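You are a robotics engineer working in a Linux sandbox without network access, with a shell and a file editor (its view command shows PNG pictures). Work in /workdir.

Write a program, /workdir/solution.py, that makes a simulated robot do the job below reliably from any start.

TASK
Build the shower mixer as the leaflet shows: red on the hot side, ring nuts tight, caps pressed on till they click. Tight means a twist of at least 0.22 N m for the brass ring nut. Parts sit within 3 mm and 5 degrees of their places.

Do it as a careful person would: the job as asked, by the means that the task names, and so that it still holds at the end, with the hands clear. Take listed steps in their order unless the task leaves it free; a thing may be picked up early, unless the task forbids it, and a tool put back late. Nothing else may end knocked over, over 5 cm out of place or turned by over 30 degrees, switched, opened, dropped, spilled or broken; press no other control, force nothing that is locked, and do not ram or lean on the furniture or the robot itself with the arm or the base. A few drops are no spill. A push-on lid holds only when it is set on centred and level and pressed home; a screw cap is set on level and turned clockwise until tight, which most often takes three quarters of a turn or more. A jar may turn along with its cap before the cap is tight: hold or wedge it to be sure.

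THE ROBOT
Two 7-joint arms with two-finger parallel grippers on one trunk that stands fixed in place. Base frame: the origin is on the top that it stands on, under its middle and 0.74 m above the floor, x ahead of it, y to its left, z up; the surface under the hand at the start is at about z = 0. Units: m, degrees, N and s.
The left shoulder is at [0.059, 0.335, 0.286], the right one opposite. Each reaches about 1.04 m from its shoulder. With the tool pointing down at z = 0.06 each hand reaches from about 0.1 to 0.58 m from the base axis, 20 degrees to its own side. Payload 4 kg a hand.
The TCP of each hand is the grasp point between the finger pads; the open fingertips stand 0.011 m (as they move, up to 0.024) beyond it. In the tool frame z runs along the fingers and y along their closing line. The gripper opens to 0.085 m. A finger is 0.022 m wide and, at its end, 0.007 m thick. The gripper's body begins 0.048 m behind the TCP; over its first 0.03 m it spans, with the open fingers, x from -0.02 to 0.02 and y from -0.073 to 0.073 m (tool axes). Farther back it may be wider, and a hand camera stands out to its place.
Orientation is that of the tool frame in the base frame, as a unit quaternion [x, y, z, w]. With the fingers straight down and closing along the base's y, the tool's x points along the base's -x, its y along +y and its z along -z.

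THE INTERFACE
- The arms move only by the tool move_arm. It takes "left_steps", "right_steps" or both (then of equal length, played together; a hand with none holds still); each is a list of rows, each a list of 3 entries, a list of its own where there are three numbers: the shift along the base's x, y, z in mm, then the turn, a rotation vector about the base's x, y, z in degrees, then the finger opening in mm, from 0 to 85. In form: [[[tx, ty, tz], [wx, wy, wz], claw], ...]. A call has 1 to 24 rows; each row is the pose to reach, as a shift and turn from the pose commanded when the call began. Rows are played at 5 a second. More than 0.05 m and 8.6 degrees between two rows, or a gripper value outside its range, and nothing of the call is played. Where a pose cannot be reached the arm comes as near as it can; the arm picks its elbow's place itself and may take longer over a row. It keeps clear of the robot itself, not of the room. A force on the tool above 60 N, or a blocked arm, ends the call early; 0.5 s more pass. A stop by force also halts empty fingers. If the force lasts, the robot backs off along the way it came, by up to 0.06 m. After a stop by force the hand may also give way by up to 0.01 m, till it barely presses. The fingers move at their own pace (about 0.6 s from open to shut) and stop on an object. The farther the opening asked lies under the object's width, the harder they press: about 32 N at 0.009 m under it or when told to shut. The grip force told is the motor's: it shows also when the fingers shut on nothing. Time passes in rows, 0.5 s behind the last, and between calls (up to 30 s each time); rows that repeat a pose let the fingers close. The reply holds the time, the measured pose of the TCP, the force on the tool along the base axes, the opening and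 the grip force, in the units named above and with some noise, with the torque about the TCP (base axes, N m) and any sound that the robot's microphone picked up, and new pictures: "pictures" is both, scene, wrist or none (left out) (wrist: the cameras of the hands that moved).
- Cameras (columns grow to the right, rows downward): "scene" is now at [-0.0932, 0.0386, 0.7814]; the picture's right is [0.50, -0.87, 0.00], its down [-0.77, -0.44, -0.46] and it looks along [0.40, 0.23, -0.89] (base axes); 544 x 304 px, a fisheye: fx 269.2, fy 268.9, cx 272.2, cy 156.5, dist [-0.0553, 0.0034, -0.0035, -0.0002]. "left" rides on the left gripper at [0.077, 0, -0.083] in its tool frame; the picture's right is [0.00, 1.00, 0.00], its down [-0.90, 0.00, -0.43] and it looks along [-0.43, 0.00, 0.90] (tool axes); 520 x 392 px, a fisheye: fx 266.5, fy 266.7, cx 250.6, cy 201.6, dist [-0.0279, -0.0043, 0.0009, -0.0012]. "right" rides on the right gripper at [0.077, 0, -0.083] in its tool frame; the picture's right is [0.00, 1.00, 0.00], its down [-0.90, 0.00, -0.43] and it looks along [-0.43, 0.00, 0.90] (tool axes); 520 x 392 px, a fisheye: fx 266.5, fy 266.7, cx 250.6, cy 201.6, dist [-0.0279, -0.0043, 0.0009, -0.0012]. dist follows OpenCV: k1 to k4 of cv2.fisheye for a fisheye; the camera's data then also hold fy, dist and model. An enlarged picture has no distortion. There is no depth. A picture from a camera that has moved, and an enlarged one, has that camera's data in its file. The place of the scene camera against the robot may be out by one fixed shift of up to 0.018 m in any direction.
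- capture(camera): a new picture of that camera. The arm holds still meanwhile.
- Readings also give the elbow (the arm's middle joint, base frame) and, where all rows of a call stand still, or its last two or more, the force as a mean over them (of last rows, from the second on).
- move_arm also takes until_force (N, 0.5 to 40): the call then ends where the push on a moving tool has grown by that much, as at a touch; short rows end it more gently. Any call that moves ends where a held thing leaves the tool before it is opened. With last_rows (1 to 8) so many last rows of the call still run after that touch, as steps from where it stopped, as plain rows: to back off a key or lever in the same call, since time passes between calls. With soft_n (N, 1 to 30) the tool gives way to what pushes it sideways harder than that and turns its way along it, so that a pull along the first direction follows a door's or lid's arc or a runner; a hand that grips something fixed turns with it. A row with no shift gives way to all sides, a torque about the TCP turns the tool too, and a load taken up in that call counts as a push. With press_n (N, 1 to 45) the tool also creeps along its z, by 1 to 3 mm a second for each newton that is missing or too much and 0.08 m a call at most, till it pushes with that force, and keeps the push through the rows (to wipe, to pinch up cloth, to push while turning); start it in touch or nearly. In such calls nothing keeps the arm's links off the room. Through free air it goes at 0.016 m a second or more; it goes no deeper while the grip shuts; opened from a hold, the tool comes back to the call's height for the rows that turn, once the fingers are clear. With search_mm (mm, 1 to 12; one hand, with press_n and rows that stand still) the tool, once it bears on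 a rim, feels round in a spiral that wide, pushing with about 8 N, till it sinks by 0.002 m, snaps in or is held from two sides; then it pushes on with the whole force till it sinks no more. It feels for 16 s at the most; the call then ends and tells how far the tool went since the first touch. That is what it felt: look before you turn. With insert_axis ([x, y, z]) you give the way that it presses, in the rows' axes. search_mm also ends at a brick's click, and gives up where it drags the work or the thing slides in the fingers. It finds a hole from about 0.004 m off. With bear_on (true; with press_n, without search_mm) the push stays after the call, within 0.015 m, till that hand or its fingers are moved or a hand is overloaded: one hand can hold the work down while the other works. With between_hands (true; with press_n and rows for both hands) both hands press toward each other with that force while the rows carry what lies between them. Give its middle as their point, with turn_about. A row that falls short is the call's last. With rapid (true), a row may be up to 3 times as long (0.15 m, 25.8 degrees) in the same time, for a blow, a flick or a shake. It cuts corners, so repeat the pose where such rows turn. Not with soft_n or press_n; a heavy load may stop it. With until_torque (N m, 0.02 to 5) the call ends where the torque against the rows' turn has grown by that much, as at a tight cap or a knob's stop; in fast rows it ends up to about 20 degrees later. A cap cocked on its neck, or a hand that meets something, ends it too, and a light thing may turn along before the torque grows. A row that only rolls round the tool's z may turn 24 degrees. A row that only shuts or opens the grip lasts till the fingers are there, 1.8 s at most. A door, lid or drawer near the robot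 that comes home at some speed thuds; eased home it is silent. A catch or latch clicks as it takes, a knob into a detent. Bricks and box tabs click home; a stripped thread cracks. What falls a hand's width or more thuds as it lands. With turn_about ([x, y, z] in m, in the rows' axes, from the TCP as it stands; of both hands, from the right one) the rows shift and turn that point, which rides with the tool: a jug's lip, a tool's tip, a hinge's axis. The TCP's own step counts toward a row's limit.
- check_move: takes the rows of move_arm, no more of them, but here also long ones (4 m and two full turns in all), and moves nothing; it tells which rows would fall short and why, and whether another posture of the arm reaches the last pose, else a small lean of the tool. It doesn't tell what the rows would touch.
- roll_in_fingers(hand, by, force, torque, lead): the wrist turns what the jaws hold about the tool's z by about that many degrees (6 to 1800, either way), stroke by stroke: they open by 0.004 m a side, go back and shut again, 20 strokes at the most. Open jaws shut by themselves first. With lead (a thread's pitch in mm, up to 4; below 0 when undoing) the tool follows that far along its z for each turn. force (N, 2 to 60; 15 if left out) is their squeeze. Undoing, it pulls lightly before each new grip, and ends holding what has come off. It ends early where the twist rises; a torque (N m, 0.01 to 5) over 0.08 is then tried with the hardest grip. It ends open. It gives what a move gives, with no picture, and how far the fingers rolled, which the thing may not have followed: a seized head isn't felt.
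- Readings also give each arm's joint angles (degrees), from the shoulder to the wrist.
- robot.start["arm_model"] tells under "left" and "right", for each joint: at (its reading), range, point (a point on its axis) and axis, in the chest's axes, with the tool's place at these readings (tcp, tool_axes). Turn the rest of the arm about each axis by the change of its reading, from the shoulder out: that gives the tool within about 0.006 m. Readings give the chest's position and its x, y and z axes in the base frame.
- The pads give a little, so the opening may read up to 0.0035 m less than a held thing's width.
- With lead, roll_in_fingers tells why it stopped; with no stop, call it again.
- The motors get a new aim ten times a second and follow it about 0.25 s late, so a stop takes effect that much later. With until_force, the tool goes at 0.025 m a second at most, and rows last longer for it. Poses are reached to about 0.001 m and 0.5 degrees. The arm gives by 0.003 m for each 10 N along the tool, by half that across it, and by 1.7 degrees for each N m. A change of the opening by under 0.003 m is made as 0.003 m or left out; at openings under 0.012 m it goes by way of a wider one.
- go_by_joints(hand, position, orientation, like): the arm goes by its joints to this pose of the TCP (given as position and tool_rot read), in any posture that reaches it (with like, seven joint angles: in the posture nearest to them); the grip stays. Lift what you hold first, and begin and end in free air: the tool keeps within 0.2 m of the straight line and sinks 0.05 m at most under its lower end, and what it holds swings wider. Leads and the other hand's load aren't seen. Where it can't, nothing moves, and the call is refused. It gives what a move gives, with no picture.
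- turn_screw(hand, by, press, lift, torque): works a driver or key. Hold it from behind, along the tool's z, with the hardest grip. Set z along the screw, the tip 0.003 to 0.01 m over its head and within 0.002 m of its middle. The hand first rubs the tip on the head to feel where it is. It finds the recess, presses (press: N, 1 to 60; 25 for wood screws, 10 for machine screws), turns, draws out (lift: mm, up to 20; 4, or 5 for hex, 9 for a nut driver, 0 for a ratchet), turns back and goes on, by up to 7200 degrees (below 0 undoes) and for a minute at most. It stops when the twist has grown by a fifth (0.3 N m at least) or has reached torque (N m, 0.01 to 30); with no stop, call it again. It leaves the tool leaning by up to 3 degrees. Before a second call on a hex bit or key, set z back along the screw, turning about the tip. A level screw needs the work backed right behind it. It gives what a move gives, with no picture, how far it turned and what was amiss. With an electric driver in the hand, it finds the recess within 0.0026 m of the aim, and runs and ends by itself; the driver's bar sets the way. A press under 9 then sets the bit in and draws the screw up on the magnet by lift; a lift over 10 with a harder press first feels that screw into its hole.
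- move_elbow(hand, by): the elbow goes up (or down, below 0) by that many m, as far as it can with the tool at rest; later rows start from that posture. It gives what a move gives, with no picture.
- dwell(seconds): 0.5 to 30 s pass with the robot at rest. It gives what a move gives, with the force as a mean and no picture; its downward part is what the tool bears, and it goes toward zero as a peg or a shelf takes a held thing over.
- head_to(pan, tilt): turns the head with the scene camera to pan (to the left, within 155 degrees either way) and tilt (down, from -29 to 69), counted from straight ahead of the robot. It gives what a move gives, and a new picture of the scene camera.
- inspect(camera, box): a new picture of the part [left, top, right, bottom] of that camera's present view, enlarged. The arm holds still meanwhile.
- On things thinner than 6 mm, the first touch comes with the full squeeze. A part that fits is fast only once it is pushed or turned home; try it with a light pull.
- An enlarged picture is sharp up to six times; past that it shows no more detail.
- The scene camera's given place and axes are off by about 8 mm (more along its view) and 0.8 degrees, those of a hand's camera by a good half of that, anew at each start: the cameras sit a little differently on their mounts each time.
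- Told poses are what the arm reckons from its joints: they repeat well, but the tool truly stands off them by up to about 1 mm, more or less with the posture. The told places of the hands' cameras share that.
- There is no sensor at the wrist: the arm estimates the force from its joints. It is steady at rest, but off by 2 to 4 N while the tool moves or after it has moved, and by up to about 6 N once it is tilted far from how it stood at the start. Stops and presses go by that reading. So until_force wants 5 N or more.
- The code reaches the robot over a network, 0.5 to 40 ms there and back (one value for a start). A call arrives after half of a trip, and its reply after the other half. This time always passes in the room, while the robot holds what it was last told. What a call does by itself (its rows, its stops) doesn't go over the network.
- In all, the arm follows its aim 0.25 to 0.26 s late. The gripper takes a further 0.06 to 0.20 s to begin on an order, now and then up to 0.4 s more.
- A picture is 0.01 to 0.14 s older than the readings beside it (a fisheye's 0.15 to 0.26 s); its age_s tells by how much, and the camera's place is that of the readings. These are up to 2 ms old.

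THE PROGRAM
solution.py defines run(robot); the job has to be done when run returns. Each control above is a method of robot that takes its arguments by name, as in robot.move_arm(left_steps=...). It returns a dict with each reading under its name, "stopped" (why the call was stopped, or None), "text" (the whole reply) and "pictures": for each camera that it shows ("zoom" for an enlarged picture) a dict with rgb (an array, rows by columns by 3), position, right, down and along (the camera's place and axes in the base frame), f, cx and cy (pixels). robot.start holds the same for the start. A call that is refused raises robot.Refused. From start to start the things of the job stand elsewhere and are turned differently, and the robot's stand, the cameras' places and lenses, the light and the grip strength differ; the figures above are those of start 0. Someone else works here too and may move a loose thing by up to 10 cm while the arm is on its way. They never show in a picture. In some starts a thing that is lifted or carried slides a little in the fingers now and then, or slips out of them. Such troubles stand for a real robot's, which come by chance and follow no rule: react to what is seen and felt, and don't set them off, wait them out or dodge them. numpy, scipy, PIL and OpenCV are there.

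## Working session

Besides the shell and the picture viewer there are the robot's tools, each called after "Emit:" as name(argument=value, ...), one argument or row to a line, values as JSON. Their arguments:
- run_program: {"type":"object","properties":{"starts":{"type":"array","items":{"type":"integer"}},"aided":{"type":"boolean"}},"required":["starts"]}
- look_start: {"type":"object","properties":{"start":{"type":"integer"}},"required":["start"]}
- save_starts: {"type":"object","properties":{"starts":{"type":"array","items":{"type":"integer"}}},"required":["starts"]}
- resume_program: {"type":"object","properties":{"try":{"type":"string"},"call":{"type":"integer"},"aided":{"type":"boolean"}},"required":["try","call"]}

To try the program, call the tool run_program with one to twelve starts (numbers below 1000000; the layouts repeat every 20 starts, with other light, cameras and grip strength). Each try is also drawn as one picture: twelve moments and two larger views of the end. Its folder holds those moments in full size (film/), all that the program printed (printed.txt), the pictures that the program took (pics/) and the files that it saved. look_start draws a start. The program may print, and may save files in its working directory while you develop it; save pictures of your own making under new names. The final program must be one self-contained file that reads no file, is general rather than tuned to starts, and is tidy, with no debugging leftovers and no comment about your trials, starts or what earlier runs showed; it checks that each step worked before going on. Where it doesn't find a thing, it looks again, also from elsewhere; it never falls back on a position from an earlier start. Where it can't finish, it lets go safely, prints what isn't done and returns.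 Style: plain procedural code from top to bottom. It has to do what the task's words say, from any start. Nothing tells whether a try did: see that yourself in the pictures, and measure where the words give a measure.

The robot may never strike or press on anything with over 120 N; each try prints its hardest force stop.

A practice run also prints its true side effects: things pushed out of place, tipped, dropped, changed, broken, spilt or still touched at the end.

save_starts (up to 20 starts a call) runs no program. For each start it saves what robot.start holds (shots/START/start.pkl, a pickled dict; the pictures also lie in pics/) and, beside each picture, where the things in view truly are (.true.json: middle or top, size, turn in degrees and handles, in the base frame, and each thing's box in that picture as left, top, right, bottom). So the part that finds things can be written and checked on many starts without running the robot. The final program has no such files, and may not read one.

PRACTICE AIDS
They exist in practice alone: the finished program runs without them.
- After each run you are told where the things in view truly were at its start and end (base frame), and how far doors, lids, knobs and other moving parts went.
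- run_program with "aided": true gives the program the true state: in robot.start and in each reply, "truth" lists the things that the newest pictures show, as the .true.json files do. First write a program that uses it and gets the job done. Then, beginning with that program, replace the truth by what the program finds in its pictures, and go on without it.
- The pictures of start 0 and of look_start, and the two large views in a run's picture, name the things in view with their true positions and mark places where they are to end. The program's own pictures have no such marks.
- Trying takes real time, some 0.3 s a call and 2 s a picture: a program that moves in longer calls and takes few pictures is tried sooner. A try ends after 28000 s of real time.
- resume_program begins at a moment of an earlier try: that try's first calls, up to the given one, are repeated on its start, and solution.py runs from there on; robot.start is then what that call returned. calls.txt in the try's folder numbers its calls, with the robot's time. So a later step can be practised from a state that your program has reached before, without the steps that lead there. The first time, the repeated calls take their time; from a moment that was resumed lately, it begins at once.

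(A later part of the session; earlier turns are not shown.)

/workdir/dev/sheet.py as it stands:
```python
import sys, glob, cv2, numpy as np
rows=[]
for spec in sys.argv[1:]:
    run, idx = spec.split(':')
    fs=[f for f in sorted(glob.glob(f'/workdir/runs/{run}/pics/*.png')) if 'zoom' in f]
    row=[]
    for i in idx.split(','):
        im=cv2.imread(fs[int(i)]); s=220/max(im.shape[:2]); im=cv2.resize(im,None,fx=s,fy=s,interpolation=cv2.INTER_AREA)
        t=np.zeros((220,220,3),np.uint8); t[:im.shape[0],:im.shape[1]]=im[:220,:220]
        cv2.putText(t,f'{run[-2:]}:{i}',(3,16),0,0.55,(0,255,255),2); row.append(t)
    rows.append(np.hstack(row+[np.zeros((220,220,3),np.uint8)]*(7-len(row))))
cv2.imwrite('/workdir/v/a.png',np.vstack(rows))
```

View /workdir/v/a.png

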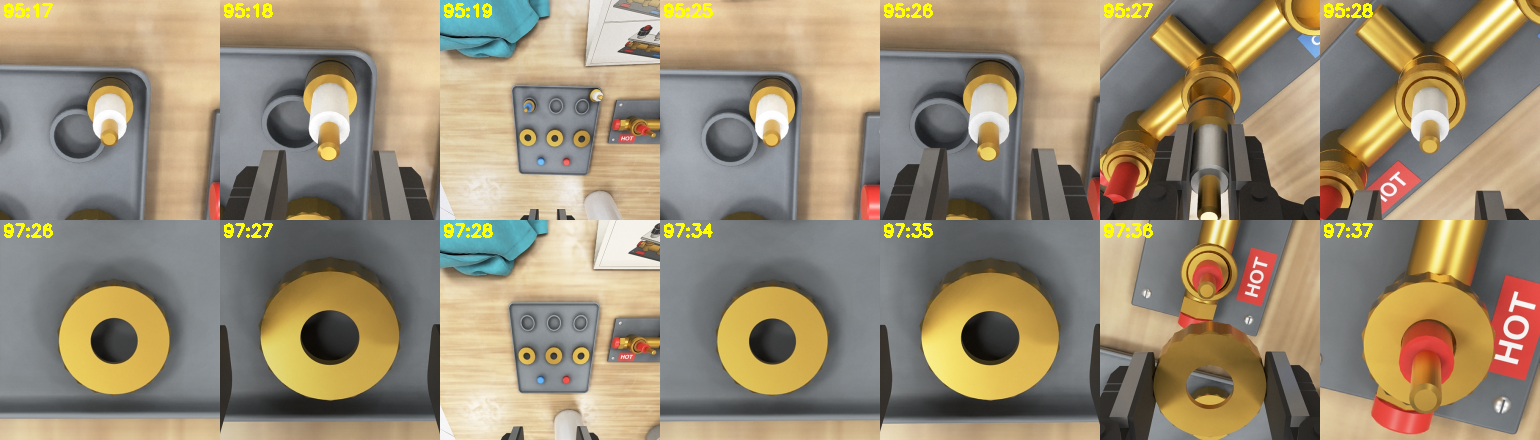

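```bash
cd /workdir && python3 dev/sheet.py 046_start96:28,29,30,31,32,33,34 046_start96:35,70,71,72,73,78,79 046_start96:80,81,82,83
sed -n 1175,1222p solution.py; sed -n 1394,1506p solution.py
for s in 95 97; do echo "== $s"; awk '{ if ($4=="inspect") n++; print n-1, $0 }' runs/046_start$s/calls.txt | awk -v a=$([ $s = 95 ] && echo 18 || echo 27) '$1>=a-1 && $1<=a'; done
```

```text
def close_on(hand, position, axes, width, leeway):
    """Feels its way down and, if it comes within leeway of the pose, grips. Tells whether it holds this width."""
    line(hand, position, axes, step=0.005, until_force=7)
    if np.linalg.norm(reading(hand, "position") - position) < leeway:
        set_opening(hand, max(width - 0.012, 0), by_way_of=(width + 0.005, width + 0.001, width - 0.003))
        if abs(reading(hand, "width") - width + 0.001) < 0.003:
            return True
        set_opening(hand, width + 0.01)
    return False


def pick(hand, part, heading, lean, hold=0):
    """Grips a part, looking again on the way down. Gives the part's pose in the tool's axes, or None."""
    shape = part["shape"]
    width = holds_of(shape)[hold][0]
    turn = heading - yaw_of(part["pose"][1])
    fallen = tilt_of(part["pose"][1]) > 30
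    above, leeway = (0.05, 0.005) if fallen else (height_of(shape) - HANDLING[shape][1] + 0.01, 0.002)

    def aim(height):
        position, axes, _ = grip_pose(shape, part["pose"], turn, lean, hold)
        return position + height * UP, axes

    state["opening"][hand] = width + 0.01
    if travel(hand, *aim(CRUISE - aim(0)[0][2])) and sight_part(hand, part, 0.012):
        line(hand, *aim(above))
        if sight_part(hand, part, 0.004) and close_on(hand, *aim(0), width, leeway):
            position, axes = tool_pose(hand)
            return (part["pose"][0] - position) @ axes * [1, 0, 1], axes.T @ part["pose"][1]
    state["failed"].append((hand, part["pose"][0], heading))
    return None


def holding(hand):
    return reading(hand, "grasp_force") > 5 and reading(hand, "width") > state["opening"][hand] + 0.003


def held_pose(hand, grip):
    """The pose of the held part; its grip is its pose in the tool's axes."""
    position, axes = tool_pose(hand)
    return position + axes @ grip[0], axes @ grip[1]


def tool_for(grip, pose):
    """The tool's pose that gives the held part this pose."""
    axes = pose[1] @ grip[1].T
    return pose[0] - axes @ grip[0], axes

def push_cap(hand, forces):
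    """Presses down harder and harder until a click is heard."""
    clicks = state["clicks"]
    for force in forces:
        if state["clicks"] == clicks:
            play(hand, [tool_pose(hand)] * 8, press_n=force, insert_axis=[0, 0, -1])


def press_cap(part):
    """Presses a cap that rests on its stem with the tips of the shut fingers."""
    shape = part["shape"]
    _, hand, _, heading, _ = plan_grip(part, part["pose"], [0])
    axes = attitude(heading)
    state["opening"][hand] = 0.05
    if not (travel(hand, np.r_[part["pose"][0][:2], CRUISE], axes) and sight_part(hand, part, 0.004)):
        return
    set_opening(hand, 0.0)
    line(hand, part["pose"][0] + (height_of(shape) + tip_reach(0) + 0.004) * UP, axes)
    push_cap(hand, (15, 26, 34, 40, 45, 45))
    rise(hand)
    set_opening(hand, 0.05)


def tighten(hand):
    """Screws the held nut down until the twist has risen to the torque wanted."""
    for _ in range(4):
        reply = call("roll_in_fingers", hand=hand, by=1200, lead=NUT_PITCH, torque=NUT_TORQUE, force=20)
        if "torque asked" in reply["text"]:
            return True
    return False


def make_fast(hand, shape, grip):
    """Tightens a held nut or pushes a held cartridge home; plate, sleeves and handles only rest."""
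    if shape == "nut":
        return tighten(hand)
    return "cartridge" not in shape or push_cartridge(hand, shape, grip)


def on_mixer(hand, shape, socket):
    """The pose of such a part on this socket, if the hand's camera sees one there from any of three sides."""
    rest, home = HANDLING[shape][2:]
    guesses = [(socket_at(socket, height), state["body"][1]) for height in np.arange(home, rest + 0.001, 0.004)]
    for heading in (None, 30, -30):
        if heading is not None:
            travel(hand, socket_at(socket, CRUISE), attitude(heading))
        view = take_view(hand, socket_at(socket, home + height_of(shape) / 2), radius_of(shape) + 0.015)
        pose, score = best_of(locate(view, shape, guess, 0.004, (0.002, 0.002, 0.003, 1, 1, 1), among=mixer())
                              for guess in guesses)
        if score > 0.5 and np.hypot(*(pose[0] - socket_at(socket, 0))[:2]) < 0.004:
            return pose
    return None


def fetch_and_fit(shape, colour, socket):
    """Brings a loose part to its socket and makes it fast. Tells whether it is fast, or None if it never set out."""
    seat = seat_of(shape, socket)
    plans = [(plan_grip(part, seat), part) for part in find_parts(shape, colour)]
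    if not plans:
        raise CannotFinish(f"no {shape} is to be found")
    (cost, hand, lean, heading, place_heading), part = min(plans, key=lambda plan: plan[0][0])
    grip = pick(hand, part, heading, lean) if np.isfinite(cost) else None
    forget(part)
    state["clicks"] = 0
    if not grip:
        look_round(part["pose"][0])
        return None
    resting = offer(hand, shape, socket, grip, place_heading, lean)
    if not holding(hand):
        let_go(hand)
        survey(0)
        travel(hand, socket_at(socket, CRUISE), attitude(place_heading, lean))
        return False
    if not resting:
        put_back(hand, part, grip, heading, lean)
        survey(0)
        return None
    if "cap" in shape:
        push_cap(hand, (14, 24))
        return state["clicks"] > 0
    return make_fast(hand, shape, resting) if shape != "nut" or lean == 0 else False


def refit(part, socket):
    """Makes a part fast that rests on its socket."""
    shape = part["shape"]
    if "cap" in shape:
        press_cap(part)
        return state["clicks"] > 0
    _, hand, lean, heading, _ = plan_grip(part, seat_of(shape, socket), [0] if shape == "nut" else LEANS)
    grip = pick(hand, part, heading, lean)
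    return grip is not None and make_fast(hand, shape, grip)


def install(shape, colour, socket):
    """Puts a part on, makes it fast and checks by sight that it is home."""
    rest, home = HANDLING[shape][2:]
    pose = None
    for _ in range(10):
        if pose is None:
            fast = fetch_and_fit(shape, colour, socket)
        else:
            fast = refit({"shape": shape, "colour": colour, "pose": (pose[0], state["body"][1])}, socket)
        if fast is not None:
            let_go(working_hand())
            pose = on_mixer(working_hand(), shape, socket)
            if pose is not None and (fast or rest == home) and pose[0][2] < home + 0.0028:
                state["built"].append((shape, seat_of(shape, socket)))
                return
    raise CannotFinish(f"the {shape} does not go home")


# ---------------------------------------------------------------- the job
== 95
17 76 206.4 s inspect
17 77 207.9 s move_arm
17 78 208.9 s dwell
18 79 209.0 s inspect
18 80 212.2 s move_arm
18 81 214.2 s move_arm
18 82 215.8 s move_arm
18 83 216.7 s move_arm
18 84 217.8 s move_arm
18 85 220.4 s go_by_joints
18 86 221.5 s dwell
== 97
26 129 304.8 s inspect
26 130 306.7 s move_arm
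26 131 307.7 s dwell
27 132 307.7 s inspect
27 133 309.6 s move_arm
27 134 311.5 s move_arm
27 135 313.1 s move_arm
27 136 314.0 s move_arm
27 137 315.1 s move_arm
27 138 322.0 s go_by_joints
27 139 323.0 s dwell
```

View /workdir/v/a.png

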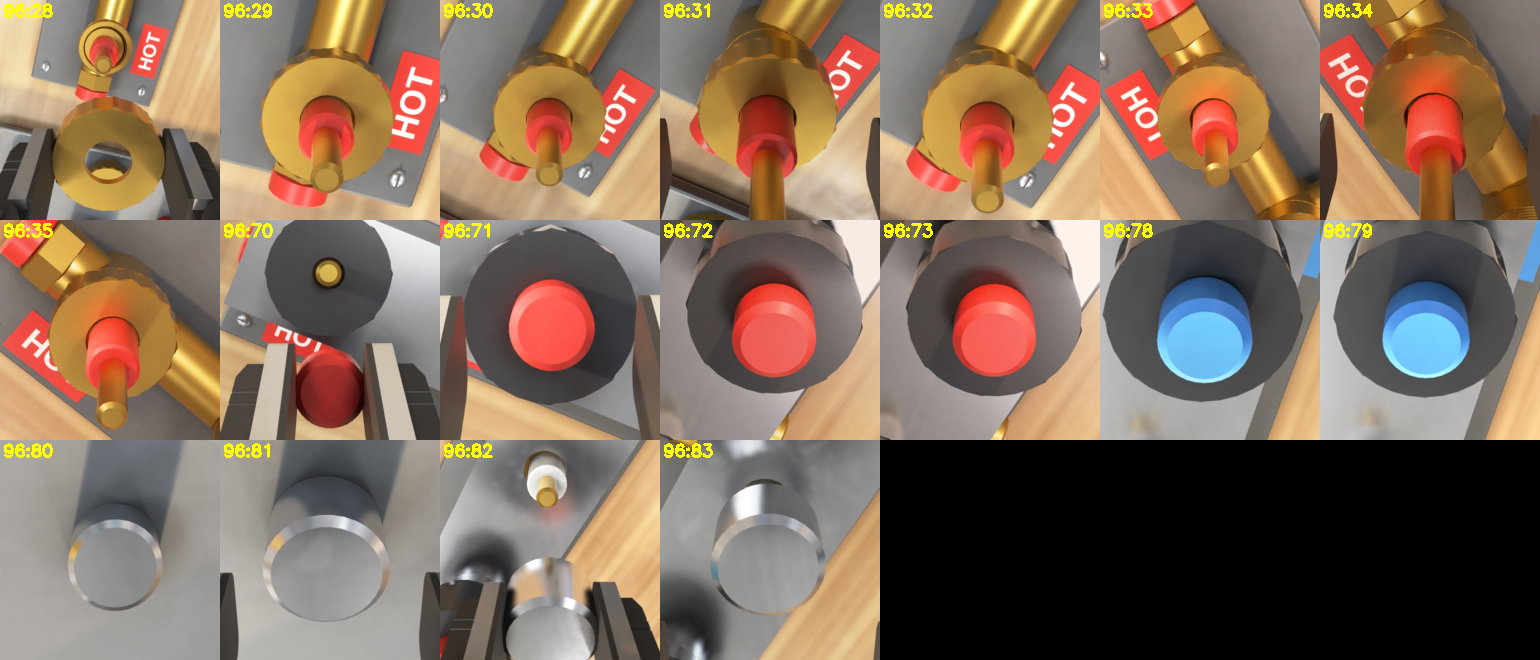

